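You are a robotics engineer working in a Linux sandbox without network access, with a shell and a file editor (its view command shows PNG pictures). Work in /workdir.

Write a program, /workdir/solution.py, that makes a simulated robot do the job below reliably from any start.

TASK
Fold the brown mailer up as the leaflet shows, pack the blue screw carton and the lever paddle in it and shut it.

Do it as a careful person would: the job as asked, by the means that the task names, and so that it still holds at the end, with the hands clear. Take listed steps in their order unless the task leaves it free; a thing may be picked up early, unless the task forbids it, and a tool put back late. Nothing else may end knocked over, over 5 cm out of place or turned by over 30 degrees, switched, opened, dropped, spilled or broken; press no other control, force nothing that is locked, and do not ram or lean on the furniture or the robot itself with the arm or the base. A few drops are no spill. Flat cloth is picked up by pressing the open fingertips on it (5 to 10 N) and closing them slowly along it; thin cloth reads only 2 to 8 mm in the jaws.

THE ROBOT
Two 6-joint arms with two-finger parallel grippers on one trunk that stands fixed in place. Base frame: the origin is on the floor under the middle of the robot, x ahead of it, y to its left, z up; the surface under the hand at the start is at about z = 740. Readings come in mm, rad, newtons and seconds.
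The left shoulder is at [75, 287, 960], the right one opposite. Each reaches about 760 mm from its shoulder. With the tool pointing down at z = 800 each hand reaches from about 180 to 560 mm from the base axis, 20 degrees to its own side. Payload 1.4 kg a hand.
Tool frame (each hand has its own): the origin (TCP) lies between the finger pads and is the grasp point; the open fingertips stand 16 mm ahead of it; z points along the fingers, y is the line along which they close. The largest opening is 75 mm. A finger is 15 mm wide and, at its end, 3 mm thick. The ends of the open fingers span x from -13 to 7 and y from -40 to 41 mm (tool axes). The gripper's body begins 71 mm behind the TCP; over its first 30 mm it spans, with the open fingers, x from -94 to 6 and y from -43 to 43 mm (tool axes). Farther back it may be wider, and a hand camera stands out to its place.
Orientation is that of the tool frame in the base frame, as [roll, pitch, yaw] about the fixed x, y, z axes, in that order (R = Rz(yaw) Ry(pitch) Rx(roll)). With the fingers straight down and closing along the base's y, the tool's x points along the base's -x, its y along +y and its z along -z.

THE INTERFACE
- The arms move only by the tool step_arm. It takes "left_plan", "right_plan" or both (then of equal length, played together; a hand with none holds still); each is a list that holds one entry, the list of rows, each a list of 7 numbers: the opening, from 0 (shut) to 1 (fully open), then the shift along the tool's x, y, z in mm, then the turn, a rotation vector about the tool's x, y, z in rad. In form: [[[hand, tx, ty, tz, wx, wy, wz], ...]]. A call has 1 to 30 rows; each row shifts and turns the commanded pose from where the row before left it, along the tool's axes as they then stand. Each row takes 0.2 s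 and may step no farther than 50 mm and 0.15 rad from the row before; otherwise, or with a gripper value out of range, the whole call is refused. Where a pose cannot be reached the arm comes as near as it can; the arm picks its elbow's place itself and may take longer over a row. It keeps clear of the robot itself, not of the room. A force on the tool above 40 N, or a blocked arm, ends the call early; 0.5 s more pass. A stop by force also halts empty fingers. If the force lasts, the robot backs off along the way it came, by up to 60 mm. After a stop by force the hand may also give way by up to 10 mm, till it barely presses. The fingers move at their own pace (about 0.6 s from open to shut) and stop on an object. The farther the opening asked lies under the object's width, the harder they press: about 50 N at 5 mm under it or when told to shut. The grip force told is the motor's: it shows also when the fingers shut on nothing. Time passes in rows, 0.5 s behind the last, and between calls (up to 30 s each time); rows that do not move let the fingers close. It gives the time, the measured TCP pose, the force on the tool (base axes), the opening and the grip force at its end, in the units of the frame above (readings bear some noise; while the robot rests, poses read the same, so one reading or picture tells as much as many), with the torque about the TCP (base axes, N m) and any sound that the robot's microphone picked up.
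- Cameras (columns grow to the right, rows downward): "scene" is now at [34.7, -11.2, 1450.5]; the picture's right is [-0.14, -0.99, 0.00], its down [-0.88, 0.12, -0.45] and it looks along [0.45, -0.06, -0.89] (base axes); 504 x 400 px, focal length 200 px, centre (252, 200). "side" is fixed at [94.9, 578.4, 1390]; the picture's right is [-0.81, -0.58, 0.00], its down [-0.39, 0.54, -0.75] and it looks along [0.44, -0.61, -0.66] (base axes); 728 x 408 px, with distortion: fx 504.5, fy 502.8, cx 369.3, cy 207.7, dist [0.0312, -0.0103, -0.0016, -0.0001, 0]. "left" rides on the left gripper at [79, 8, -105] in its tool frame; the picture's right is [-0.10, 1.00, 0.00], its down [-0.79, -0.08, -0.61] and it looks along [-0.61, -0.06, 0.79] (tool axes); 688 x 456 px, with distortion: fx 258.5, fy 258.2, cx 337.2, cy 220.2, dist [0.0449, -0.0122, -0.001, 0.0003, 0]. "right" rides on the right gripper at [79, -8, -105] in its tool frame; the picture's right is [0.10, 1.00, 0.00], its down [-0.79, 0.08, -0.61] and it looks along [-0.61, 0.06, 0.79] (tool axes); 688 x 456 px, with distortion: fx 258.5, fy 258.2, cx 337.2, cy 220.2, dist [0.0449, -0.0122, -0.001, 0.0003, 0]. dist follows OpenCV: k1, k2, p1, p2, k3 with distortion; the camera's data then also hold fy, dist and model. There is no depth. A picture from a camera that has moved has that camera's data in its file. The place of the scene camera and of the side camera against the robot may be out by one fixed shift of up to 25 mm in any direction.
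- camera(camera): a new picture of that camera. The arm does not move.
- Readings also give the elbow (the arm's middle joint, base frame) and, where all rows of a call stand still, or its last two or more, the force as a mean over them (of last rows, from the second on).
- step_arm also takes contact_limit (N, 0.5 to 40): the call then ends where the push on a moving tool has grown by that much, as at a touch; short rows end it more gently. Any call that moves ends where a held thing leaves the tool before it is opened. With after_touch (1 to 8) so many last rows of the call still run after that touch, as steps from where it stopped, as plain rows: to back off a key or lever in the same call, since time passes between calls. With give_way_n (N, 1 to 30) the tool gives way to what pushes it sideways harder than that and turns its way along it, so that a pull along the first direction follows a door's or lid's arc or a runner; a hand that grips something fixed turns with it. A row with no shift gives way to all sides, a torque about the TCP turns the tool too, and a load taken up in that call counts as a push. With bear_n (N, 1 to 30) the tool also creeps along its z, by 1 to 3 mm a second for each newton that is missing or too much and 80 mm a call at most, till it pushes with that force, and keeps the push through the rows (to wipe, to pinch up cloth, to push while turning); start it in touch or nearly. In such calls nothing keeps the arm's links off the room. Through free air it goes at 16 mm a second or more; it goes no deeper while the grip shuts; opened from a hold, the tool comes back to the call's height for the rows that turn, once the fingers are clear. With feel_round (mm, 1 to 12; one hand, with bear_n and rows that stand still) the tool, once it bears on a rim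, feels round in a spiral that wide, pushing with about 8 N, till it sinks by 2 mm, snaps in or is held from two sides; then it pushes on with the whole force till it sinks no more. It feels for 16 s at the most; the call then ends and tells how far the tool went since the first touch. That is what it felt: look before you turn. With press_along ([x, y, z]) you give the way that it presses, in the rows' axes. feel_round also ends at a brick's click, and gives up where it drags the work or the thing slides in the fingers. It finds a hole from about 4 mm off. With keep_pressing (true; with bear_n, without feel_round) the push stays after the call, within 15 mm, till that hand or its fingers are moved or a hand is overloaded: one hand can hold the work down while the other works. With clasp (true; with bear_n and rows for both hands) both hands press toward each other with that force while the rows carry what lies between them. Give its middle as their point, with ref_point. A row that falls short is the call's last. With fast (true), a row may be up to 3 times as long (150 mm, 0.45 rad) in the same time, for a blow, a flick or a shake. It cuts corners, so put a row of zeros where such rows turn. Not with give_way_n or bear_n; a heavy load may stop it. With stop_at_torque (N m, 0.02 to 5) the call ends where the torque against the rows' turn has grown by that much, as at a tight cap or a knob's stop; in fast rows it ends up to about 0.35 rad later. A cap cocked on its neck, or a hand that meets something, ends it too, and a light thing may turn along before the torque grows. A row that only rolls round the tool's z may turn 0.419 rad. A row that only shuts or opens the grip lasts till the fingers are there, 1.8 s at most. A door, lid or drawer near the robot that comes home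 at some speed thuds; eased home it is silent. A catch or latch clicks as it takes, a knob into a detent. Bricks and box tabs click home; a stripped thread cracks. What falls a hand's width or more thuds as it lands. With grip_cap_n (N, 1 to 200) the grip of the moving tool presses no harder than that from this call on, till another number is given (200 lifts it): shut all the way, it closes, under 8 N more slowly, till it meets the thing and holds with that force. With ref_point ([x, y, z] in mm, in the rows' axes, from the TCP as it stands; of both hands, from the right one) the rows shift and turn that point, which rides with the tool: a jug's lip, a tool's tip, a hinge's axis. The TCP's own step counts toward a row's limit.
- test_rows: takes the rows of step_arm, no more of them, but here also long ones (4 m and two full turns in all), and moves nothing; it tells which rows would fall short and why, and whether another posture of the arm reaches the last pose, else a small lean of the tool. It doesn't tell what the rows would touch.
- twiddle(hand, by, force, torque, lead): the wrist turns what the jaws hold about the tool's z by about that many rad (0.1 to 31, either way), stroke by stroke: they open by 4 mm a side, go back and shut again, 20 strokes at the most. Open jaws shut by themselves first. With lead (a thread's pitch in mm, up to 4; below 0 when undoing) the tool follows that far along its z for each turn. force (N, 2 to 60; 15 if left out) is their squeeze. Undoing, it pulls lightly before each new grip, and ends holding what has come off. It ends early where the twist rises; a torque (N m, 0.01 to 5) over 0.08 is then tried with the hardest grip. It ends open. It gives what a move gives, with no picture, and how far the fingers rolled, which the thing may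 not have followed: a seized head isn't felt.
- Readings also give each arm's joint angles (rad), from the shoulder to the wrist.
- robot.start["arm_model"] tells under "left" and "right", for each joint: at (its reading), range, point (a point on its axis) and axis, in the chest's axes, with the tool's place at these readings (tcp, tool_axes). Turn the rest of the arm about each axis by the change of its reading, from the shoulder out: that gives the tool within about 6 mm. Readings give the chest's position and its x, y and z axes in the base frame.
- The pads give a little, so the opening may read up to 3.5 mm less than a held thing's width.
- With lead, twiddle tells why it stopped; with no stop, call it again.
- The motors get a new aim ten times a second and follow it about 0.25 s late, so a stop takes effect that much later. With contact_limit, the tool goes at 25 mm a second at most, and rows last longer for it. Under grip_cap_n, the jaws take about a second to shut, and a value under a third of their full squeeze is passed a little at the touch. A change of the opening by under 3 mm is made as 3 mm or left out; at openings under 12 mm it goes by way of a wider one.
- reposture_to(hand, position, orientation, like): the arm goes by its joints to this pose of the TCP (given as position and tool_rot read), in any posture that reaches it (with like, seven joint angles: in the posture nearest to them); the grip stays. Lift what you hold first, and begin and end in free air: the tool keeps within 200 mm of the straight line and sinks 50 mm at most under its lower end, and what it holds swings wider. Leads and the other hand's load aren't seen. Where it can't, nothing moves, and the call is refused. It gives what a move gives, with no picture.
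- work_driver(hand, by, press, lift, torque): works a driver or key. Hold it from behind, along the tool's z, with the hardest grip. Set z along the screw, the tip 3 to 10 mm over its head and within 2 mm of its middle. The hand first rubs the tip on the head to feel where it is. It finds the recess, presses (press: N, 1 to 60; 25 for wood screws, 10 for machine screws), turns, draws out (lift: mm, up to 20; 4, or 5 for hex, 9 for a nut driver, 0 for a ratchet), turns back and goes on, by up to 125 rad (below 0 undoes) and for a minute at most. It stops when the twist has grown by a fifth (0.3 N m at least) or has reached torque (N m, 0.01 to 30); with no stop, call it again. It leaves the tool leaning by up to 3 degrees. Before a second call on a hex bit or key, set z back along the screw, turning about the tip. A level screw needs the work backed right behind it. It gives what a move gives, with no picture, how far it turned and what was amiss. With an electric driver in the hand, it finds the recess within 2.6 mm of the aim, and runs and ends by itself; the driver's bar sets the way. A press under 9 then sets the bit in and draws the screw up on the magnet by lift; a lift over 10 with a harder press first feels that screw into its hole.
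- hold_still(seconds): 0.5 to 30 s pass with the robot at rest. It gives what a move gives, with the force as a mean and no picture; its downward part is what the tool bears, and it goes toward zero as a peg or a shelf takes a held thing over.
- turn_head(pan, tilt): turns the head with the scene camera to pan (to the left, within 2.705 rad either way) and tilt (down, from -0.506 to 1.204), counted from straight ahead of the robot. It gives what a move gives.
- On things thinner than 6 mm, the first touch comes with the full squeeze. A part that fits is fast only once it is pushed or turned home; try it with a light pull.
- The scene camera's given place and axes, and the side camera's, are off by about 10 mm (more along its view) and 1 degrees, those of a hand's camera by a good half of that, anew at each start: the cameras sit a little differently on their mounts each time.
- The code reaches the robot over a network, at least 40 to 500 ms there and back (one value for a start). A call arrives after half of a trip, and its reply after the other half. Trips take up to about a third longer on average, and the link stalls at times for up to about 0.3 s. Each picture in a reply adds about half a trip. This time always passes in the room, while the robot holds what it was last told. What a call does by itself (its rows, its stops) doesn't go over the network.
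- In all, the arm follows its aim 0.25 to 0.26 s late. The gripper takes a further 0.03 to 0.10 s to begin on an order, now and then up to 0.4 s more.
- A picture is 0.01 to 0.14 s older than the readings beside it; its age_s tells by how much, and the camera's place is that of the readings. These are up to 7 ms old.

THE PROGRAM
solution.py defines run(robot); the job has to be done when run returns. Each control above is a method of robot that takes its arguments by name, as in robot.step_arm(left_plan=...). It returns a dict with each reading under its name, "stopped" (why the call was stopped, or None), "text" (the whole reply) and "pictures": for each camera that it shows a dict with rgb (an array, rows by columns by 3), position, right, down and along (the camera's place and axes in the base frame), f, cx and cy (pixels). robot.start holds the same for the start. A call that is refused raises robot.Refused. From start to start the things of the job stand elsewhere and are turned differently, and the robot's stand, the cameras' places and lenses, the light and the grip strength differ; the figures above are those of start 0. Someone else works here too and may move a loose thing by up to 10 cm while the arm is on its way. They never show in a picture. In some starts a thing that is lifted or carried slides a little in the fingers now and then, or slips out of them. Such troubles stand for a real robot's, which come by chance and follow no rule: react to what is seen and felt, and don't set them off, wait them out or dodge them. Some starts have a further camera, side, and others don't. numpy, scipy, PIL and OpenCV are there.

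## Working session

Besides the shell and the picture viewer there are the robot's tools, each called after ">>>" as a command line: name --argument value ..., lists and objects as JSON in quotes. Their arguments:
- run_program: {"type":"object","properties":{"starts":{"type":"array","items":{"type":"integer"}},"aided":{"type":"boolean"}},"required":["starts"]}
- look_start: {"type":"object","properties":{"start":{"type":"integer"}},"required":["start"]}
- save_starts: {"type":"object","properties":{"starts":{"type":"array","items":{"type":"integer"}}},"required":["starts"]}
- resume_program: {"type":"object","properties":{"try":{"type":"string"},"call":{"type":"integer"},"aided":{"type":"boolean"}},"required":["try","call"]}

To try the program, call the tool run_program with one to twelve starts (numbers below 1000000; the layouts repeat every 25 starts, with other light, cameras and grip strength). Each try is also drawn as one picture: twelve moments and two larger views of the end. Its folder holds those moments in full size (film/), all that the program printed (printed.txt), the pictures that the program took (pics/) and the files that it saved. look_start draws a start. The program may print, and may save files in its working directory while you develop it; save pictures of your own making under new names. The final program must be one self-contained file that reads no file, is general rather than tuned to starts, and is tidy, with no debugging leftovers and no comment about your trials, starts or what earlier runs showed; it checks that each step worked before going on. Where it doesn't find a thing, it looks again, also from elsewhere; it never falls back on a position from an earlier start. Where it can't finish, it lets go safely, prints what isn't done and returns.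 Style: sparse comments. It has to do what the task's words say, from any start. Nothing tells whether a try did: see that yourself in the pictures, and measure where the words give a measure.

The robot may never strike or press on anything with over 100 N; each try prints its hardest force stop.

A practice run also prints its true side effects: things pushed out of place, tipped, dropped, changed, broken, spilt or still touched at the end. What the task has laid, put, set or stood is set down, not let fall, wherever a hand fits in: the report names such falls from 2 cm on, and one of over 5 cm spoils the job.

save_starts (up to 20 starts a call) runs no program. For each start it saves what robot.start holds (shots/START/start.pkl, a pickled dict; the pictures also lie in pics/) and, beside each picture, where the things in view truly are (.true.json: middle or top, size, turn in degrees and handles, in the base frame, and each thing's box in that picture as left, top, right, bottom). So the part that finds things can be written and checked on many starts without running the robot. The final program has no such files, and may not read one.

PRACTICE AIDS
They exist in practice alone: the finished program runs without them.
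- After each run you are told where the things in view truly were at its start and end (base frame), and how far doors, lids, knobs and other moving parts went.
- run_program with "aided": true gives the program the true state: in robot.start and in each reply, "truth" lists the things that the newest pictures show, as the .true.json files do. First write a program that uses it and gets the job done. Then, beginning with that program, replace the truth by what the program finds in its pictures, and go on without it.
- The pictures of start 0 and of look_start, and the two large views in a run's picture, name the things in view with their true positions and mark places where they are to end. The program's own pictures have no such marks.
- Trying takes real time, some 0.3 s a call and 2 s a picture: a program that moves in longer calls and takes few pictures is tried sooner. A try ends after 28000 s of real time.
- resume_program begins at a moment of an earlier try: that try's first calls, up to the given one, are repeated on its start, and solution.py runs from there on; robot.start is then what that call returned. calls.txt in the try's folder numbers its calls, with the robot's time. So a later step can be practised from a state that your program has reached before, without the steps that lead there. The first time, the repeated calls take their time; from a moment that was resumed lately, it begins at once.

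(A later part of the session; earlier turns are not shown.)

```bash
cd /workdir; ls; wc -l dev/*.py; grep -n "STEP 11" -A90 runs/133_start155/log.txt | cut -c1-260
```

```text
b.py
build.py
built.py
chk.sh
dev
dev_076
dev_078
dev_085
dev_094
dev_098
dev_100
dev_106
dev_111
dev_118
dev_123
dev_125
dry.py
ends.py
exp.py
exp_latch.py
full.py
geo.py
l.sh
l2.sh
last.sh
mres.py
p.py
packed.py
patch_a.py
patch_b.py
pics
res.sh
runs
shots
side.sh
solution.py
solution_106.py
solution_111.py
solution_118.py
solution_122.py
solution_124.py
solution_125.py
start0
strip.py
summ.py
t1.py
t2.py
t3.py
v
    14 dev/an1.py
    15 dev/an10.py
    18 dev/an11.py
    32 dev/an12.py
    26 dev/an13.py
    13 dev/an14.py
     8 dev/an15.py
    17 dev/an16.py
    10 dev/an17.py
     9 dev/an2.py
    13 dev/an20.py
    12 dev/an21.py
    18 dev/an22.py
    16 dev/an3.py
    28 dev/an4.py
    21 dev/an5.py
    11 dev/an6.py
    23 dev/an7.py
     9 dev/an8.py
    27 dev/an9.py
    76 dev/base0.py
    16 dev/cam0.py
    42 dev/coll.py
    14 dev/coll0.py
    41 dev/coll1.py
    14 dev/coll2.py
     6 dev/ed.py
    27 dev/expA.py
    55 dev/fit0.py
   120 dev/harness.py
    18 dev/items.py
    17 dev/ov.py
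   487 dev/p1_core.py
   327 dev/p2_see.py
   135 dev/p3_scout.py
   172 dev/p4_hands.py
   870 dev/p5_job.py
    38 dev/plan.py
    14 dev/reach.py
    17 dev/reach2.py
    19 dev/reach3.py
    28 dev/reach4.py
    16 dev/reach5.py
    15 dev/run_part.py
    11 dev/sheetv.py
    16 dev/t1.py
    13 dev/views.py
  2964 total
161:STEP 11
162-== roll the left side call 302 t 563.5
163-#305 pinched side wall | box -4 -0 -0 | front=88 | tip 85 -1 29 off -4 -1 -1 F 2 -3 -5 o9 g27
164-#306 slid | box 0 -3 0 |  | tip 90 -2 30 off 0 -2 -0 F -5 4 -5 o9 g27
165-#310 obs err [-0.4  1.1] 0.1 moved [-0.3 -2. ] 0.2 share 48  | 
166-#312 obs err [0.  1.2] -0.1 moved [0.5 0.1] -0.1 share 64  | 
167-lift 14 25
168-plant left [ 3.2 10.3 -5.8]
169-squeeze -2.5 67.7
170-#320 stroke | box -0 -1 0 | Linner=29 Lwall top=3 | tip 25 -3 20 off -5 -3 1 F -10 -6 -27 o66 g8
171-squeeze -2.5 66.6
172-#323 stroke | box -0 -1 0 | Linner=41 | tip 25 -3 20 off -4 -3 1 F -12 -8 -27 o64 g10
173-#326 obs err [-0.1  1.2] -0.1 moved [-0.1  0. ] -0.0 share 63 Linner:14/16 | Linner=16
174-#330 over | box 2 1 -1 | Lbe=86 Lfe=84 Linner=34 Louter=10 Lwall top=108 | tip -17 -23 62 off 1 7 -9 F -7 -8 -3 o52 g0
175-#331 in | box 2 1 -1 | Lbe=104 Lfe=104 Lwall top=142 | tip -16 -32 23 off 1 1 -2 F -6 -5 -9 o49 g0
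176-#332 press 12 3 0 -21 lean -21 | box 2 1 -1 | Lbe=107 Lfe=107 Lwall top=146 | tip -16 -28 15 off 0 4 -5 F -2 2 -14 o49 g0
177-#333 press 18 8 0 -18 lean -18 | box 2 1 -1 |  | tip -18 -27 12 off -4 2 -0 F -10 -9 -20 o49 g0
178-#334 press 20 12 0 -15 lean -21 | box 2 1 -1 | front=90 Lbe=116 Lfe=152 Linner=30 Louter=4 Lwall top=140 | tip -44 -26 9 off -26 1 2 F -4 -1 -13 o49 g0
179-#335 press 20 12 0 -14 lean -21 | box 2 1 -1 | Lbe=145 Lfe=171 Linner=26 Louter=7 | tip -66 -24 9 off -26 1 4 F -9 -3 -13 o49 g0
180-  [ 336 left hand out of reach, approached as far as the arm can : row 5 (row 5: the arm would meet the other arm; short by 6.0 mm and 0.035 rad) ]
181-  [ 338 left hand out of reach, approached as far as the arm can : row 1 (row 1: the arm would meet the other arm; short by 4.0 mm and 0.0 rad) ]
182-  [ 340 left hand out of reach, approached as far as the arm can : row 5 (row 5: the arm would meet the other arm; short by 6.0 mm and 0.017 rad) ]
183-FAILED roll the left side left hand out of reach, approached as far as the arm can: row 5 (row 5: the arm would meet the other arm; short by 6.0 mm and 0.017 rad)
184-  [ 342 STOPPED stopped in row 6 (left hand): the arm was blocked (arm near the other  forces before [0.2, -0.1, -1.6] [-0.4, -1.6, 19.0] after [-0.4, 0.2, -0.3] [0.0, -0.9, 2.5] ]
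185-  [ 348 right hand out of reach, approached as far as the arm can : row 6 (row 6: the arm would meet the other arm; short by 16.0 mm and 0.0 rad) ]
186-#352 obs err [0.2 0.1] -0.5 moved [14.4  8.9] -6.3 share 86 Linner:88/18 Lfe:82/72 Louter:5/7 Lbe:89/86 Lwall top:88/82 lid:-24/-20 tuck flap:25/21 | Lbe=86 Lfe=72 Linner=18 Lwall top=82
187-== roll the left side call 352 t 642.3
188-#355 pinched side wall | box -2 -0 0 | Rinner=96 | tip 88 0 30 off -1 0 -0 F 1 -2 -5 o9 g22
189-#356 slid | box 2 3 -1 |  | tip 92 1 29 off 2 1 -1 F -0 -2 -5 o9 g22
190-#360 obs err [-1.   0.8] 0.2 moved [1.1 2.7] -0.7 share 71  | 
191-#370 over | box 1 0 -0 | Lfe=75 Linner=56 Lwall top=46 | tip -20 -20 61 off -2 10 -9 F -6 -8 -5 o52 g0
192-#371 in | box 1 -1 -0 | Linner=52 Louter=5 Lwall top=39 | tip -15 -26 18 off 2 7 -7 F -6 -6 -11 o49 g0
193-#372 press 12 3 0 -21 lean -21 | box 1 -1 -0 |  | tip -16 -25 15 off -0 2 -3 F -3 2 -16 o49 g0
194-#373 press 18 8 0 -18 lean -22 | box 1 -1 -0 | Lbe=92 Lfe=107 | tip -28 -25 14 off -13 0 2 F -9 -4 -20 o49 g0
195-#374 press 20 12 0 -15 lean -22 | box 1 -1 -0 | Lbe=124 Lfe=159 | tip -48 -19 10 off -25 6 1 F -10 -5 -16 o49 g0
196-#375 press 20 12 0 -14 lean -21 | box 1 -1 -0 | front=88 Lbe=144 Lfe=172 | tip -69 -18 10 off -26 2 3 F -10 -3 -17 o48 g0
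197-  [ 376 left hand out of reach, approached as far as the arm can : row 4 (row 4: the arm would meet the other arm; short by 7.0 mm and 0.035 rad) ]
198-#379 pinched side wall | box 1 -1 1 | Lbe=88 Lfe=71 | tip -90 34 19 off -0 3 -1 F 1 -3 9 o2 g50
199-FAILED roll the left side the jaws missed the side wall
200-#386 obs err [0.1 0.7] -0.6 moved [ 1.1 -0.1] 0.2 share 78 Linner:75/52 Lfe:82/75 Louter:4/5 Lbe:88/87 Lwall top:17/39 lid:-25/-20 tuck flap:10/21 | Lfe=75
201-== roll the left side call 386 t 709.3
202-#389 pinched side wall | box -1 0 -0 |  | tip 89 2 30 off -0 2 -0 F -0 -2 -5 o9 g34
203-#393 obs err [-0.7  0.1] -0.0 moved [-1.8  0.5] -0.4 share 63  | 
204-#403 over | box 1 -0 0 | Lfe=79 Linner=43 Louter=8 Lwall top=28 | tip -18 -24 63 off -1 6 -7 F -16 -11 -2 o51 g0
205-#404 in | box 1 -0 0 | Louter=4 | tip -16 -29 18 off 1 4 -7 F -13 -9 -6 o51 g0
206-#405 press 12 3 0 -21 lean -25 | box 1 -0 0 | front=91 Lfe=82 | tip -18 -30 16 off -3 -0 -1 F -8 2 -11 o51 g0
207-#406 press 18 8 0 -18 lean -24 | box 1 -0 0 | Lbe=92 Lfe=107 | tip -29 -29 16 off -15 1 5 F -13 -2 -2 o51 g0
208-#407 press 20 12 0 -15 lean -24 | box 1 -0 0 | Lbe=121 Lfe=155 | tip -49 -20 14 off -26 9 3 F -14 -5 -4 o51 g0
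209-#408 press 20 12 0 -14 lean -23 | box 1 -0 0 | front=89 Lbe=143 Lfe=171 | tip -67 -19 11 off -26 3 0 F -15 -5 -15 o51 g0
210-#410 pinched side wall | box 1 -0 0 | Lbe=88 Lfe=78 | tip -91 36 23 off -1 5 3 F 2 -3 9 o2 g51
211-FAILED roll the left side the jaws missed the side wall
212-#417 obs err [-0.3  0.5] -0.1 moved [0.4 0.4] -0.1 share 83 Linner:61/43 Lfe:82/78 Louter:4/5 Lbe:90/88 Lwall top:11/28 lid:-25/-20 tuck flap:-11/21 | Rwall top=83
213-== roll the left side call 417 t 772.7
214-#420 pinched side wall | box -1 -1 0 | Rinner=98 | tip 90 0 29 off 0 0 -1 F 0 -2 -5 o9 g22
215-#424 obs err [-0.8  0.8] -0.3 moved [-1.5  0.3] -0.2 share 67  | 
216-#434 over | box 1 -1 0 | Louter=8 | tip -17 -24 63 off 0 6 -7 F -16 -12 -1 o52 g0
217-#435 in | box 1 0 0 | Louter=4 Lwall top=26 | tip -15 -29 18 off 1 4 -7 F -14 -9 -7 o49 g0
218-#436 press 12 3 0 -21 lean -24 | box 1 0 0 | front=91 Lfe=80 | tip -17 -29 15 off -4 1 -2 F -7 2 -12 o49 g0
219-#437 press 18 8 0 -18 lean -24 | box 1 0 0 | Lbe=94 Lfe=105 | tip -28 -29 16 off -15 1 6 F -13 -1 -1 o49 g0
220-#438 press 20 12 0 -15 lean -25 | box 1 0 0 | Lbe=123 Lfe=156 | tip -49 -19 15 off -28 10 3 F -14 -4 -2 o49 g0
221-#439 press 20 12 0 -14 lean -23 | box 1 0 0 | front=88 Lbe=140 Lfe=172 | tip -66 -18 12 off -25 4 -0 F -17 -7 -16 o49 g0
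222-#441 pinched side wall | box 1 0 0 | Lbe=88 Lfe=99 | tip -90 37 29 off -0 6 8 F 2 -3 7 o2 g50
223-FAILED roll the left side the jaws missed the side wall
224-#448 obs err [-0.3 -0. ] -0.3 moved [0.5 0.1] 0.0 share 81 Linner:57/42 Lfe:82/99 Louter:4/5 Lbe:91/87 Lwall top:12/26 lid:-24/-20 tuck flap:-10/21 | 
225-== roll the left side call 448 t 837.9
226-#451 pinched side wall | box -2 -0 0 |  | tip 89 0 30 off -0 0 -0 F -1 0 -5 o9 g22
227-#455 obs err [-0.5  0.2] -0.5 moved [-2.1  0.2] -0.3 share 67  | 
228-#465 over | box 0 -0 1 | Linner=28 Lwall top=11 | tip -16 -22 62 off 1 8 -8 F -17 -14 -3 o52 g0
229-#466 in | box 0 -0 1 | Linner=32 | tip -15 -28 18 off 2 5 -7 F -14 -9 -9 o49 g0
230-#467 press 12 3 0 -21 lean -24 | box 0 -0 1 |  | tip -15 -24 12 off -2 5 -5 F -8 -1 -13 o49 g0
231-#468 press 18 8 0 -18 lean -22 | box 0 -0 1 | Lfe=104 | tip -19 -25 12 off -8 -0 3 F -17 -12 -20 o49 g0
232-#469 press 20 12 0 -15 lean -22 | box 0 -0 1 | Lbe=100 Lfe=147 | tip -36 -21 12 off -20 3 6 F -14 -4 -3 o49 g0
233-#470 press 20 12 0 -14 lean -18 | box 0 -0 1 | Lfe=157 | tip -38 -22 9 off -7 -1 0 F -23 -11 -22 o49 g0
234-#472 pinched side wall | box 0 -0 1 | Lbe=88 Lfe=99 | tip -91 36 29 off -1 5 8 F 5 0 7 o2 g50
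235-FAILED roll the left side the jaws missed the side wall
236-#479 obs err [0.1 0.3] -0.5 moved [0.6 0.2] 0.1 share 84 Linner:39/32 Lfe:82/99 Louter:5/5 Lbe:89/87 Lwall top:6/11 lid:-24/-20 tuck flap:-7/21 | 
237-Traceback (most recent call last):
238-  File "/workdir/dev/harness.py", line 69, in run
239-    try: f(robot)
240-         ~^^^^^^^
241-  File "solution.py", line 6, in run
242-    j=begin(robot,m); go(j)
243-                      ~~^^^
244-  File "/workdir/dev/harness.py", line 117, in go
245-    note('STEP',k); j.ensure(*step)
246-                    ~~~~~~~~^^^^^^^
247-  File "/workdir/dev/p5_job.py", line 841, in ensure
248-    raise Failed(f"could not {what}")
249-prog.Failed: could not roll the left side
250-
251-== end call 479 t 900.8
```

```bash
cd /workdir; cat dev/p5_job.py | sed -n 1,470p
```

```text
# ---------------------------------------------------------------- front and back walls

class Walls(Hands):
    lifts = 0

    def turned(self, side):
        """Where the mailer lies while its long walls are folded: the lid toward that side."""
        return flat(max(384, self.edge + 62), -80 * side, -90 + 85 * side)

    def square(self):
        """Where the mailer lies for the rest of the job: the lid away from the robot."""
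        return flat(max(396, self.edge + 70), 0, -90)

    def lid_side(self):
        return 1 if wrap(yaw_of(self.box) + 90) > 0 else -1

    def front_forks(self, pitches):
        return [(arm, Fork(arm, self.hinge("front", along), way, pitch))
                for pitch in pitches for along in (-28, 28, -60, 60) for arm in self.arms for way in (1, -1)]

    def lifters(self):
        """The hands and forks that can lift the front wall where it lies."""
        for arm, fork in self.front_forks((0, 8, 16)):
            poses = raised(fork(-5, 3, 0, 75), 95), fork(-12, 3, -3, 60), fork(5, 3, 46, 75), fork(-12, 3, 46, 20)
            if fork.force > 24 and all(arm.reaches(T, 32) for T in poses) and arm.strength(fork(0, 3, 42, 62)) > 18:
                yield arm, fork

    def strokes(self, goals):
        """Ways to push the blank by its edge, best first: the fingertip's track and where the blank ends."""
        found, limit = [], max(self.edge + 430, apply(self.box, EDGE_POINTS)[:, 0].max() + 3)
        items = np.array([place[:3, 3] for place in self.places.values()])
        for x, y, way, s, skew in ((*edge, s, skew) for edge in PUSH_EDGES for s in (1, -1) for skew in (-25, 0, 25)):
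            point, inward = np.array([s * x, y, 0]), about(UP, way)[0] * [s, -1, 0]
            force, lever = about(UP, skew) @ inward, point - BALANCE
            spin = np.cross(lever, force) / GYRATION ** 2
            scale = 10 / np.linalg.norm(force + np.cross(spin, lever))
            step = pose(BALANCE) @ pose(force * scale, turn(spin * scale)) @ pose(-BALANCE)
            box, track = self.box, [apply(self.box, point - d * inward) for d in (17, 10, 3)]
            for _ in range(16):
                box = box @ step
                outline = apply(box, EDGE_POINTS[::3])
                track = track + [apply(box, point - 3 * inward)]
                if outline[:, 0].max() > limit or np.linalg.norm(outline[:, None] - items, axis=-1).min() < 50:
                    break
                if min(spot[0] for spot in track) > self.edge + 30 and apply(box, BALANCE)[0] > self.edge + 60:
                    found.append((min(moved(box, goal) + 80 * gap(box, goal)[1] for goal in goals), track, box))
        return [stroke[1:] for stroke in sorted(found, key=lambda stroke: stroke[0])]

    def shove(self, goals):
        """Slides the flat blank toward one of the goals with a fingertip on the table behind its edge."""
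        for track, box in self.strokes(goals):
            arm, way = self.arm_at(np.sign(track[0][1] + track[-1][1])), unit(track[-1] - track[0])
            tries = (pose(R=about(UP, arm.bearing(track[0])) @ facing(0, lean)) for lean in (0, 10, 20, 30))
            T = next((T for T in tries if T[:3, 2] @ way < 0.15 and all(
                arm.reaches(pose(spot) @ T) for spot in (track[0] + 70 * UP, track[-1], track[-1] + 70 * UP))), None)
            if T is not None:
                break
        else:
            raise Failed("no hand can move the mailer")
        path = [pose(spot - 3 * UP) @ T for spot in track]
        note('shove', arm.name, apply(inv(self.box), track[2]), track[0], track[-1], T[:3, 2], '->', box[:2, 3], wrap(yaw_of(box) + 90))
        self.travel({arm: raised(path[0], 70)}, grips={arm: [0]})
        if self.observe() < 6:
            self.move({arm: raised(path[0], 10)}, step=18, free=False, exact=2)
            self.follow({arm: [raised(path[0], h) for h in (7, 4, 1, 0)]}, push={arm: [down(f) for f in (0, 2, 5, 8)]})
            push = 7 * way - 7 * UP
            for k in range(0, len(path) + 3, 4):
                self.follow({arm: (path + path[-1:] * 3)[k:k + 4]}, push={arm: push}, rest=2)
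                dbg(f'shoved {push}', arm, None)
                push = push + np.clip(0.15 * (arm.goal - arm.tip())[:3, 3], -3, 3) * [1, 1, 0]
            self.box = box
        self.rise(arm)
        self.park(arm)
        self.observe()

    def draw_near(self):
        """Moves the blank until a hand can lift its front wall."""
        s, turned = self.lid_side(), abs(wrap(yaw_of(self.box) + 90))
        if not any(self.lifters()):
            self.shove([flat(max(390, self.edge + 75), y * s, -90 + s * np.clip(turned, *span))
                        for y, span in ((90, (55, 80)), (-55, (100, 125)))])
        return any(self.lifters())

    def stand_front(self):
        """Lifts the front wall far enough to serve as a handle."""
        angle = self.angles.get("front", 0)
        if angle < HANDLE and self.draw_near():
            self.slack.add("front")
            choices = list(self.lifters())
            self.lifts += 1
            self.lift(*choices[(self.lifts - 1) % len(choices)], 64.9, (32, 42, 40, 38) if angle < 15 else (42, 38))
            self.park()
            self.angles["front"] = 38
            self.observe({"front": 25})
        return self.angles.get("front", 0) >= HANDLE

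    def astride_front(self, fork, width):
        """Where jaws of this width have the leaning front wall between them."""
        rest = np.radians(min(self.angles["front"], 90))
        depth = min(65 * np.sin(rest) - 12, 36)
        angle = max(rest, np.arctan2(depth, width - CARD))
        z, play = 20 * np.sin(rest) + 45 * np.sin(angle) - depth, width - CARD - depth / np.tan(angle)
        return fork(z / np.tan(angle) - CARD / 2 - min(0.6 * play, 20), z, 0, width)

    def take_front(self, arm, fork):
        """Closes the jaws round the front wall and follows it up as they stand it upright."""
        widths, start = np.r_[67:20:-8, 20:2:-4], self.astride_front(fork, 75)
        over_lid = [arm.above(start, h) for h in (250, 170) if "lid" in self.slack]
        self.travel({arm: over_lid + [raised(start, 75)]}, grips={arm: [1]}, grip_cap_n=200)
        self.move({arm: start}, step=18, free=False)
        dbg('astride', arm, fork.frame)
        self.follow({arm: [self.astride_front(fork, w) for w in widths]}, grips={arm: widths / 75}, grip_cap_n=40, rest=0)
        self.pinch(arm, 40, "front wall")
        self.angles["front"] = max(self.angles["front"], 44)

    def bring(self, goal):
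        """Slides the mailer toward goal by its front wall, as far as one grip allows."""
        if not self.stand_front():
            return False
        angle = np.radians(max(self.angles["front"], 44))
        recoil = pose([0, 11 / np.tan(angle) + 28 * np.cos(angle), 0])
        count = 2 + int(max(gap(self.box, goal)[0] / 22, gap(self.box, goal)[1] / 0.09))
        way = [between(self.box, goal @ inv(recoil), k / count) for k in range(count + 1)]
        best = (0,)
        for arm, fork in self.front_forks((20, 8, 30)):
            grip = inv(self.box) @ fork(-CARD / 2, 33, 0, CARD)
            if best[0] <= count and all(arm.reaches(raised(self.astride_front(fork, 75), h)) for h in (0, 75)):
                reach = next((k for k, B in enumerate(way) if not arm.reaches(raised(B @ grip, 56))), count + 1)
                best = max(best, (reach, arm, fork), key=lambda c: c[0])
        if best[0] < 2:
            raise Failed("no hand can move the mailer")
        reach, arm, fork = best
        note('bring', arm.name, reach, count + 1, fork.pitch, fork.way)
        self.take_front(arm, fork)
        grip = inv(self.box) @ fork(-CARD / 2, apply(inv(fork.frame), arm.tip()[:3, 3])[2], 0, CARD)
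        self.follow({arm: [raised(B @ grip, 3) for B in way[:reach]] + [way[reach - 1] @ grip]}, rest=2)
        dbg('brought', arm, None)
        self.box = way[reach - 1] @ recoil
        self.let_go(arm, 0.7, 80)
        self.park(arm)
        self.observe({"front": 15})
        return moved(self.box, goal) < 25

    def turn_sideways(self):
        return self.bring(self.turned(self.lid_side()))

    def turn_square(self):
        return self.bring(self.square())

    def lift_tuck(self):
        s = self.lid_side()
        arm = self.arm_at(s)
        self.slack.add("tuck")
        self.lift(arm, Fork(arm, self.hinge("tuck", -20 * s), -s), 58.4, (35, 38))
        self.angles["tuck"] = 25
        return True

    def raise_back(self):
        """A finger goes in under the tuck flap, swings lid and back wall over and flattens the wall on the floor."""
        s = self.lid_side()
        arm, holder = self.arm_at(s), self.arm_at(-s)
        self.hold(holder, self.slant([-10 * s, -20, 4], 0, 24, -90 * s))
        self.observe()

        def finger(y, z, lean):
            return self.slant([-10 * s, y, z], 180, lean, -90 * s)

        crease, low, steep = self.hinge("back"), finger(0, 0, 55)[:3, :3], finger(0, 0, 48)[:3, :3]
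        self.travel({arm: finger(315, 75, 55)}, grips={arm: [0]})
        self.move({arm: finger(305, 6, 55)}, step=15, free=False)
        self.move({arm: finger(270, 5, 55)}, step=8, free=False)
        self.slack |= {"back", "lid", ("back ear", 1), ("back ear", -1)}
        self.sweep(arm, crease, [(10 * s, *station) for station in BACK_RISE], low, 3)
        dbg('up', arm, crease)
        self.sweep(arm, crease, [(10 * s, *station) for station in BACK_OVER], [low] + [steep] * 3, 4.8, step=8)
        self.flatten(arm, crease)
        self.sweep(arm, crease, [(10 * s, 150, 55), (10 * s, 60, 55)], steep, 0)
        self.release(holder, 90)
        self.move({arm: [finger(200, 50, 48), arm.above(finger(240, 0, 20), 230)]}, step=35)
        self.park()
        self.angles.update({"back": 80, "lid": -28, ("back ear", 1): -34, ("back ear", -1): -34})
        self.observe({"back": 25, "lid": 20, "tuck": 15, ("back ear", 1): 15, ("back ear", -1): 15})
        return self.angles["back"] > 72

    def raise_front(self):
        s = self.lid_side()
        arm, holder = self.arm_at(-s), self.arm_at(s)
        spot, start = self.at(-55 * s, 22, 4, -90 * s, 10), self.slant([40 * s, -135, 35], 0, 52, -90 * s)
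        self.travel({holder: [holder.above(spot, h) for h in (250, 170, 100)]})
        self.hold(holder, spot)
        self.travel({arm: raised(start, 70)}, grips={arm: [0]})
        self.move({arm: start}, step=20)
        crease, orient = self.hinge("front"), start[:3, :3]
        self.slack |= {("front ear", 1), ("front ear", -1)}
        self.sweep(arm, crease, [(40 * s, 24, 78), (40 * s, 36, 58), (40 * s, 100, 56)], orient, 3.5)
        self.sweep(arm, crease, [(40 * s, 100, 56), (40 * s, 150, 56)], orient, 4.5)
        self.flatten(arm, crease)
        self.sweep(arm, crease, [(40 * s, 160, 56), (40 * s, 75, 58), (40 * s, 60, 90)], orient, 0)
        self.release(holder, 90)
        self.move({holder: holder.above(spot, 250)})
        self.park()
        self.angles.update({"front": 85, ("front ear", 1): -34, ("front ear", -1): -34})
        self.observe({"front": 20, "back": 8, "lid": 8, ("front ear", 1): 15, ("front ear", -1): 15})
        return self.angles["front"] > 74


# Where the blank's right half can be pushed: a point on its edge and the way into the card.
PUSH_EDGES = [(200, 52.5, -90), (200, -52.5, 90), (227.5, 0, 180), (141, -86, 180), (141, 86, 180), (50, -121.4, 90), (108, -118, 90),
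              (138, 187, 180), (116, 211.5, -109), (77, 256, 180), (35, 289.5, -90)]
BALANCE, GYRATION = np.array([0, 57, 0]), 145
HANDLE = 26  # degrees from which the jaws get round the front wall


# The finger's way round the back wall's crease: angle and radius. It eases off before it slides inward, or the lid would buckle.
BACK_RISE = [(1, 213), (8, 205), (20, 200), (35, 196), (55, 192), (75, 188), (100, 183), (77, 180), (74, 120), (77, 58), (100, 50)]
BACK_OVER = [(100, 50), (125, 55), (140, 55), (165, 55)]


# ---------------------------------------------------------------- ears and side walls

class Sides(Walls):
    leverage = 1.08  # by how much the fingertip's way round a side wall's crease is widened

    def steady(self, arm):
        """One hand pins the floor on its own side, clear of walls and lid."""
        s = -arm.side
        T = self.slant([s * 30, -19, 4], s * 60, 28, s * 22)
        self.travel({arm: [raised(arm.goal, max(0, TABLE + 110 - arm.goal[2, 3])), raised(T, 110)]}, grips={arm: [0]})
        self.hold(arm, T)

    def fold_ear(self, arm, s):
        """Swings a back ear flat against its wall; s is 1 on the right."""
        x, z = np.array([s, 0, 0]), np.array([0, -1, 0])
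        crease = self.box @ pose([s * 90, HALF_DEPTH, CARD / 2], about([1, 0, 0], -BACK_SAG) @ np.c_[x, np.cross(z, x), z])
        for k, (retreat, path) in enumerate(EAR_PATHS):
            stations = [(s * height, angle, radius) for height, angle, radius, *_ in path]
            poses = [arm.eased(pose(apply(crease, about([0, -1, 0], angle) @ [radius, along, 0]),
                                    self.slant([0, 0, 0], s * azimuth, lean, s * heading)[:3, :3]))
                     for (along, angle, radius), (*_, azimuth, lean, heading) in zip(stations, path)]
            turns = [T[:3, :3] for T in poses]
            outside = pose(poses[0][:3, 3] + self.box[:3, :3] @ [s * 50, 0, 0], turns[0])
            if k == 0:
                self.travel({arm: arm.above(outside, 85)}, grips={arm: [0]})
            self.move({arm: [arm.above(outside, 40), poses[0]]}, step=22)
            dbg('start', arm, crease)
            self.sweep(arm, crease, stations, turns, 0.8, step=9, rest=2)
            dbg('end', arm, crease)
            if retreat:
                back = [(along, angle, radius + 6) for along, angle, radius in stations[:-retreat - 1:-1]]
                self.sweep(arm, crease, back, turns[:-retreat - 1:-1], 0, step=20, rest=0)
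            self.follow({arm: [arm.tip() @ pose([0, 0, -d]) for d in (12, 35, 65)]}, rest=0)
        dbg('back', arm, crease)

    def turn_ear(self, arm, s):
        """Takes a front ear between the nearly shut jaws, turns it in beyond square and leaves it square."""
        def fork(angle, radius, pitch, aside=0, height=41, sag=6):
            wall = self.box @ pose([s * 90, -HALF_DEPTH, CARD / 2], about([1, 0, 0], sag) @ about(UP, 90 - s * (90 - angle)))
            return wall @ pose([radius, s * aside, height], facing(0, pitch))

        start = fork(12, 24, -16, -24, sag=2)
        self.travel({arm: raised(start, 55)}, grips={arm: [0.72]})
        self.move({arm: start}, step=18, free=False, exact=3)
        dbg('start', arm, None)
        path = [fork(12, r, -16, aside, sag=3) for r, aside in ((27, -21), (30, -17), (33, -12), (35, -7), (36, -4))]
        self.follow({arm: path}, grips={arm: [0.6, 0.45, 0.3, 0.16, 0.06]}, rest=2)
        dbg('caught', arm, None)
        pitch = lambda angle: np.interp(angle, (12, 60, 110, 158), (-16, 4, 18, 24))
        self.follow({arm: [fork(a, 36 + a / 27, pitch(a)) for a in np.linspace(12, 163, 21)]}, rest=2)
        dbg('turned', arm, None)
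        self.follow({arm: [fork(a, 40, 22, sag=sag) for a, sag in zip(np.linspace(148, 96, 6), np.linspace(6, 0, 6))]})
        try:
            self.pinch(arm, 14, "front ear")
        except Failed:  # it may stand square beside the jaws
            self.rise(arm)
            self.right_wall(arm, -1, 6)
        self.follow({arm: [arm.tip()]}, grips={arm: [0.3]})
        self.rise(arm, height=70)

    def right_wall(self, arm, f, sag):
        """Takes the front or back wall by the ear on this hand's side and turns it upright."""
        s = -arm.side
        hinge = self.box @ pose([0, f * HALF_DEPTH, CARD / 2])
        grip = inv(hinge) @ self.at(s * 90, f * 27, 33, 0, 24 + 6 * f)
        path = [hinge @ pose(R=about([1, 0, 0], -f * a)) @ grip for a in np.linspace(sag, -6, 3 + int(sag / 5))]
        self.travel({arm: raised(path[0], 55)}, grips={arm: [0.45]})
        self.move({arm: path[0]}, step=18, free=False)
        self.pinch(arm, 14, "ear")
        self.follow({arm: path[1:]}, push={arm: self.box[:3, :3] @ [0, -1.5 * f, -3]}, rest=2)
        dbg('righted', arm, None)

    def lift_side(self, arm):
        """Bends the side flap's end up, so that a finger gets under it."""
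        s = -arm.side
        inner, enough = ("inner", s), 11
        for tops in ((28, 30), (30,), (30,), ()):
            if self.angles.get(inner, 0) > enough or self.angles.get(("outer", s), 0) > 25:
                return
            if not tops:
                raise Failed("the side flap stays flat")
            held = self.lift(arm, Fork(arm, self.hinge(inner, -30 * s), s, 14), 65.3, tops)
            self.slack.add(inner)
            self.angles[inner], enough = 12, 9 if held else 11
            self.observe({inner: 12})

    def lay_side(self, arm):
        """Presses the side flap's end down again where it stands too steep for a finger to lift the flap by it."""
        s = -arm.side
        outer, rim, inner = (self.angles.get((name, s), 0) for name in ("outer", "rim", "inner"))
        if outer < 15 and rim + inner > 36:
            fork = Fork(arm, self.hinge(("outer", s)), s)
            start = fork(45, 48, 0, 0, 20)
            self.travel({arm: raised(start, 50)}, grips={arm: [0]})
            self.move({arm: [start, fork(98, 38, 0, 0, 20), fork(112, 16, 0, 0, 20), fork(114, 1, 0, 0, 20)]}, step=9, free=False)
            self.bear(arm, 8)
            self.release(arm, 85)

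    def roll_side(self, arm):
        """Stands the outer wall up and turns the inner wall over it into the mailer."""
        s = -arm.side
        self.lay_side(arm)
        fork = Fork(arm, self.hinge(("outer", s)), s)
        scoop = [(u * self.leverage, z * self.leverage, *rest) for u, z, *rest in SCOOP]
        start = fork(*scoop[0][:6])
        self.travel({arm: raised(start, 85)}, grips={arm: [0]})
        self.move({arm: start}, step=15, free=False)
        half_rolled = {("outer", s): 60, ("rim", s): 45, ("inner", s): 70}
        self.angles.update(half_rolled)
        self.slack |= set(half_rolled)
        self.trace([fork], scoop)
        dbg('over', arm, fork.frame)
        if apply(inv(fork.frame), arm.tip()[:3, 3])[0] > -5:  # a fingertip on the crease itself only shoves the mailer
            self.leverage = min(self.leverage + 0.08, 1.24)
            raise Failed("the side flap does not bend over")
        self.leverage = Sides.leverage
        self.trace([fork], scoop[-1:] + CURL, rest=2)
        dbg('in', arm, fork.frame)
        for load in RIM_LOADS:
            self.press_rim(arm, fork, *load)
        return fork

    def press_rim(self, arm, fork, weight, inward, tips, lean=None, **options):
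        """Bears on the side wall's rim with the rail behind the fingers, while the fingertips push or roll outward."""
        T, outward = arm.tip(), fork.frame[:3, 0]
        R = (T if lean is None else fork(0, 0, lean, 0, 50))[:3, :3]
        T = pose(apply(T, RAIL) - R @ RAIL - 2.5 * UP + 0.2 * (tips - inward) * outward, R)
        force = -weight * UP - inward * outward
        self.follow({arm: [T]}, push={arm: np.r_[force + tips * outward, np.cross(R @ RAIL, force)]}, rest=2, **options)
        dbg(f'press {weight} {inward} {tips} {lean} lean {self.lean_of(arm, fork):.0f}', arm, fork.frame)

    def lean_of(self, arm, fork):
        u, _, z = fork.frame[:3, :3].T @ arm.tip()[:3, 2]
        return np.degrees(np.arctan2(u, -z))

    def latch(self, arm, fork):
        """The jaws draw the tabs over their slots and slacken, and the rim is pressed down until the tabs click."""
        s, clicks = -arm.side, self.clicks
        for _ in range(5):
            u, _, z = apply(inv(fork.frame), arm.tip()[:3, 3])
            wide, lean = max(arm.opening, 26), self.lean_of(arm, fork)
            self.trace([fork], [(u - wide / 2, z - wide / 2 * np.sin(np.radians(lean)), lean, wide, 49, 33, 0, -8),
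                                (u - wide / 2, max(z + 5, 21), 0, wide, 47, 33, 0, 0), (-10, max(z + 3, 19), 0, 14, 46, 31, 0, 0)],
                       step=6, grip_cap_n=200)
            self.pinch(arm, 200, "side wall", 4, 20)
            for load in LATCH_LOADS:
                if self.clicks == clicks:
                    self.press_rim(arm, fork, *load, grip_cap_n=2)
            if self.clicks > clicks:
                self.press_rim(arm, fork, *LATCH_LOADS[-1], grip_cap_n=2)
                fixed = {"back": 90, "front": 89, ("back ear", s): 90, ("front ear", s): 90, ("outer", s): 89.6, ("rim", s): 86, ("inner", s): 93}
                self.angles.update(fixed)
                self.slack -= set(fixed)
                return
        raise Failed("the tabs do not click home")

    def slide(self, arm, place):
        """Slides the mailer to this place by the part that the hand holds."""
        if moved(self.box, place) > 10:
            goal = place @ inv(self.box) @ arm.goal
            self.move({arm: [raised(arm.goal, 2), raised(goal, 2), goal]}, step=8, free=False, rest=2)
            self.box = place
            dbg('slid', arm, None)

    def clamp_side(self, arm):
        """Takes the finished side wall between the jaws and holds the mailer down by it."""
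        s = -arm.side
        T = self.at(s * 89.5, 0, 30, 0, 24)
        self.travel({arm: [raised(arm.goal, max(0, TABLE + 100 - arm.goal[2, 3])), raised(T, 70)]}, grips={arm: [0.5]}, grip_cap_n=200)
        self.move({arm: T}, step=18, free=False)
        self.pinch(arm, 25, "side wall", 4, 18)
        self.slide(arm, self.square())
        self.bear(arm, 16)

    def fold_ears(self, arm):
        s, holder = -arm.side, self.arm_at(-arm.side)
        back, front = ("back ear", s), ("front ear", s)
        self.steady(holder)
        self.observe({"back": 8, "lid": 8})
        if self.angles[back] < 50:
            self.fold_ear(arm, s)
            self.angles[back] = 70
            self.observe({"back": 12, back: 35})
        if self.angles[front] < 50:
            self.turn_ear(arm, s)
            self.angles[front] = 82
        self.release(holder, 110)
        self.park()
        self.observe({"back": 12, "lid": 8, back: 20})
        return self.angles[back] > 50

    def close_right(self):
        arm, holder = self.right, self.left
        fresh = ("outer", 1) not in self.angles
        if fresh:
            self.steady(holder)
            self.lift_side(arm)
            self.release(holder, 110)
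        self.right_wall(holder, 1, np.clip(90 - self.angles["back"], 4, 40))
        self.jaws({holder: 0}, grip_cap_n=30)
        self.bear(holder, 16)
        self.angles["back"] = 90
        self.observe({"back": 8})
        if fresh:
            self.right_wall(arm, -1, 6)
            self.let_go(arm)
            self.observe()
        fork = self.roll_side(arm)
        self.unhand(holder, 0.25)  # a back wall that leans in keeps the rim up
        self.latch(arm, fork)
        self.let_go(arm, 0.55, 90)
        self.rise(holder, 90)
        self.observe()
        return True

    def close_left(self):
        arm, holder = self.left, self.right
        self.clamp_side(holder)
        self.observe()
        self.lift_side(arm)
        self.latch(arm, self.roll_side(arm))
        self.let_go(arm, 0.55, 90)
        self.let_go(holder, 0.55, 90)
        self.park()
        self.observe({"lid": 10, "tuck": 10})
        return True


BACK_SAG = 14  # degrees by which the back wall leans outward

# For each stroke at a back ear: how many stations to go back by, then stations of the fingertip's height, angle and radius
# with the azimuth, lean and heading of the fingers.
EAR_PATHS = [
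    (0, [(15, -66, 64, 95, 44, -10), (15, -46, 36, 95, 44, -10), (17, -12, 28, 95, 46, -12), (22, 32, 25, 88, 50, -18),
         (27, 76, 26, 78, 53, -24)]),
    (4, [(28, 6, 56, 88, 50, 88), (28, 22, 33, 88, 50, 88), (28, 60, 26, 85, 50, 85), (26, 90, 26, 75, 50, 80),
         (22, 118, 26, 60, 50, 75), (18, 140, 27, 50, 48, 75), (15, 158, 29, 42, 46, 68)]),
]

# The inner fingertip's way round a side wall's crease: u, z, lean, jaw width, pitch, along, push along u and z.
SCOOP = [(160, 8, -52, 0, 20, 10, 0, 0), (148, 3, -52, 0, 20, 10, -0.3, -0.6), (124, 3, -52, 0, 20, 10, -0.8, -0.6),
         (108, 3, -52, 0, 20, 10, -0.8, 0), (86, 3, -52, 0, 20, 10, -1, 0), (77, 17, -52, 0, 22, 10, -0.5, 1.2),
         (65, 44, -46, 0, 30, 15, -0.8, 1.1), (42, 73, -40, 0, 38, 22, -1.3, 0.7), (42, 73, -40, 64, 38, 22, -1.3, 0.7),
         (-4, 86, -44, 64, 42, 27, -2, 0), (-24, 85, -35, 60, 46, 30, -2, -1.2), (-38, 75, -25, 52, 48, 30, -1, -2.2)]
CURL = [(-39, 55, -22, 50, 49, 31, -0.5, -2.5), (-40, 34, -21, 50, 50, 33, -0.5, -2)]
RAIL = np.array([4, 0, -87])
# Loads on the rim: down, inward, outward at the fingertips, and the fingers' lean.
RIM_LOADS = [(12, 3, 0, -21), (18, 8, 0, -18), (20, 12, 0, -15), (20, 12, 0, -14)]
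LATCH_LOADS = [(8, 0, 0), (16, 2, 2), (23, 5, 3)]
```

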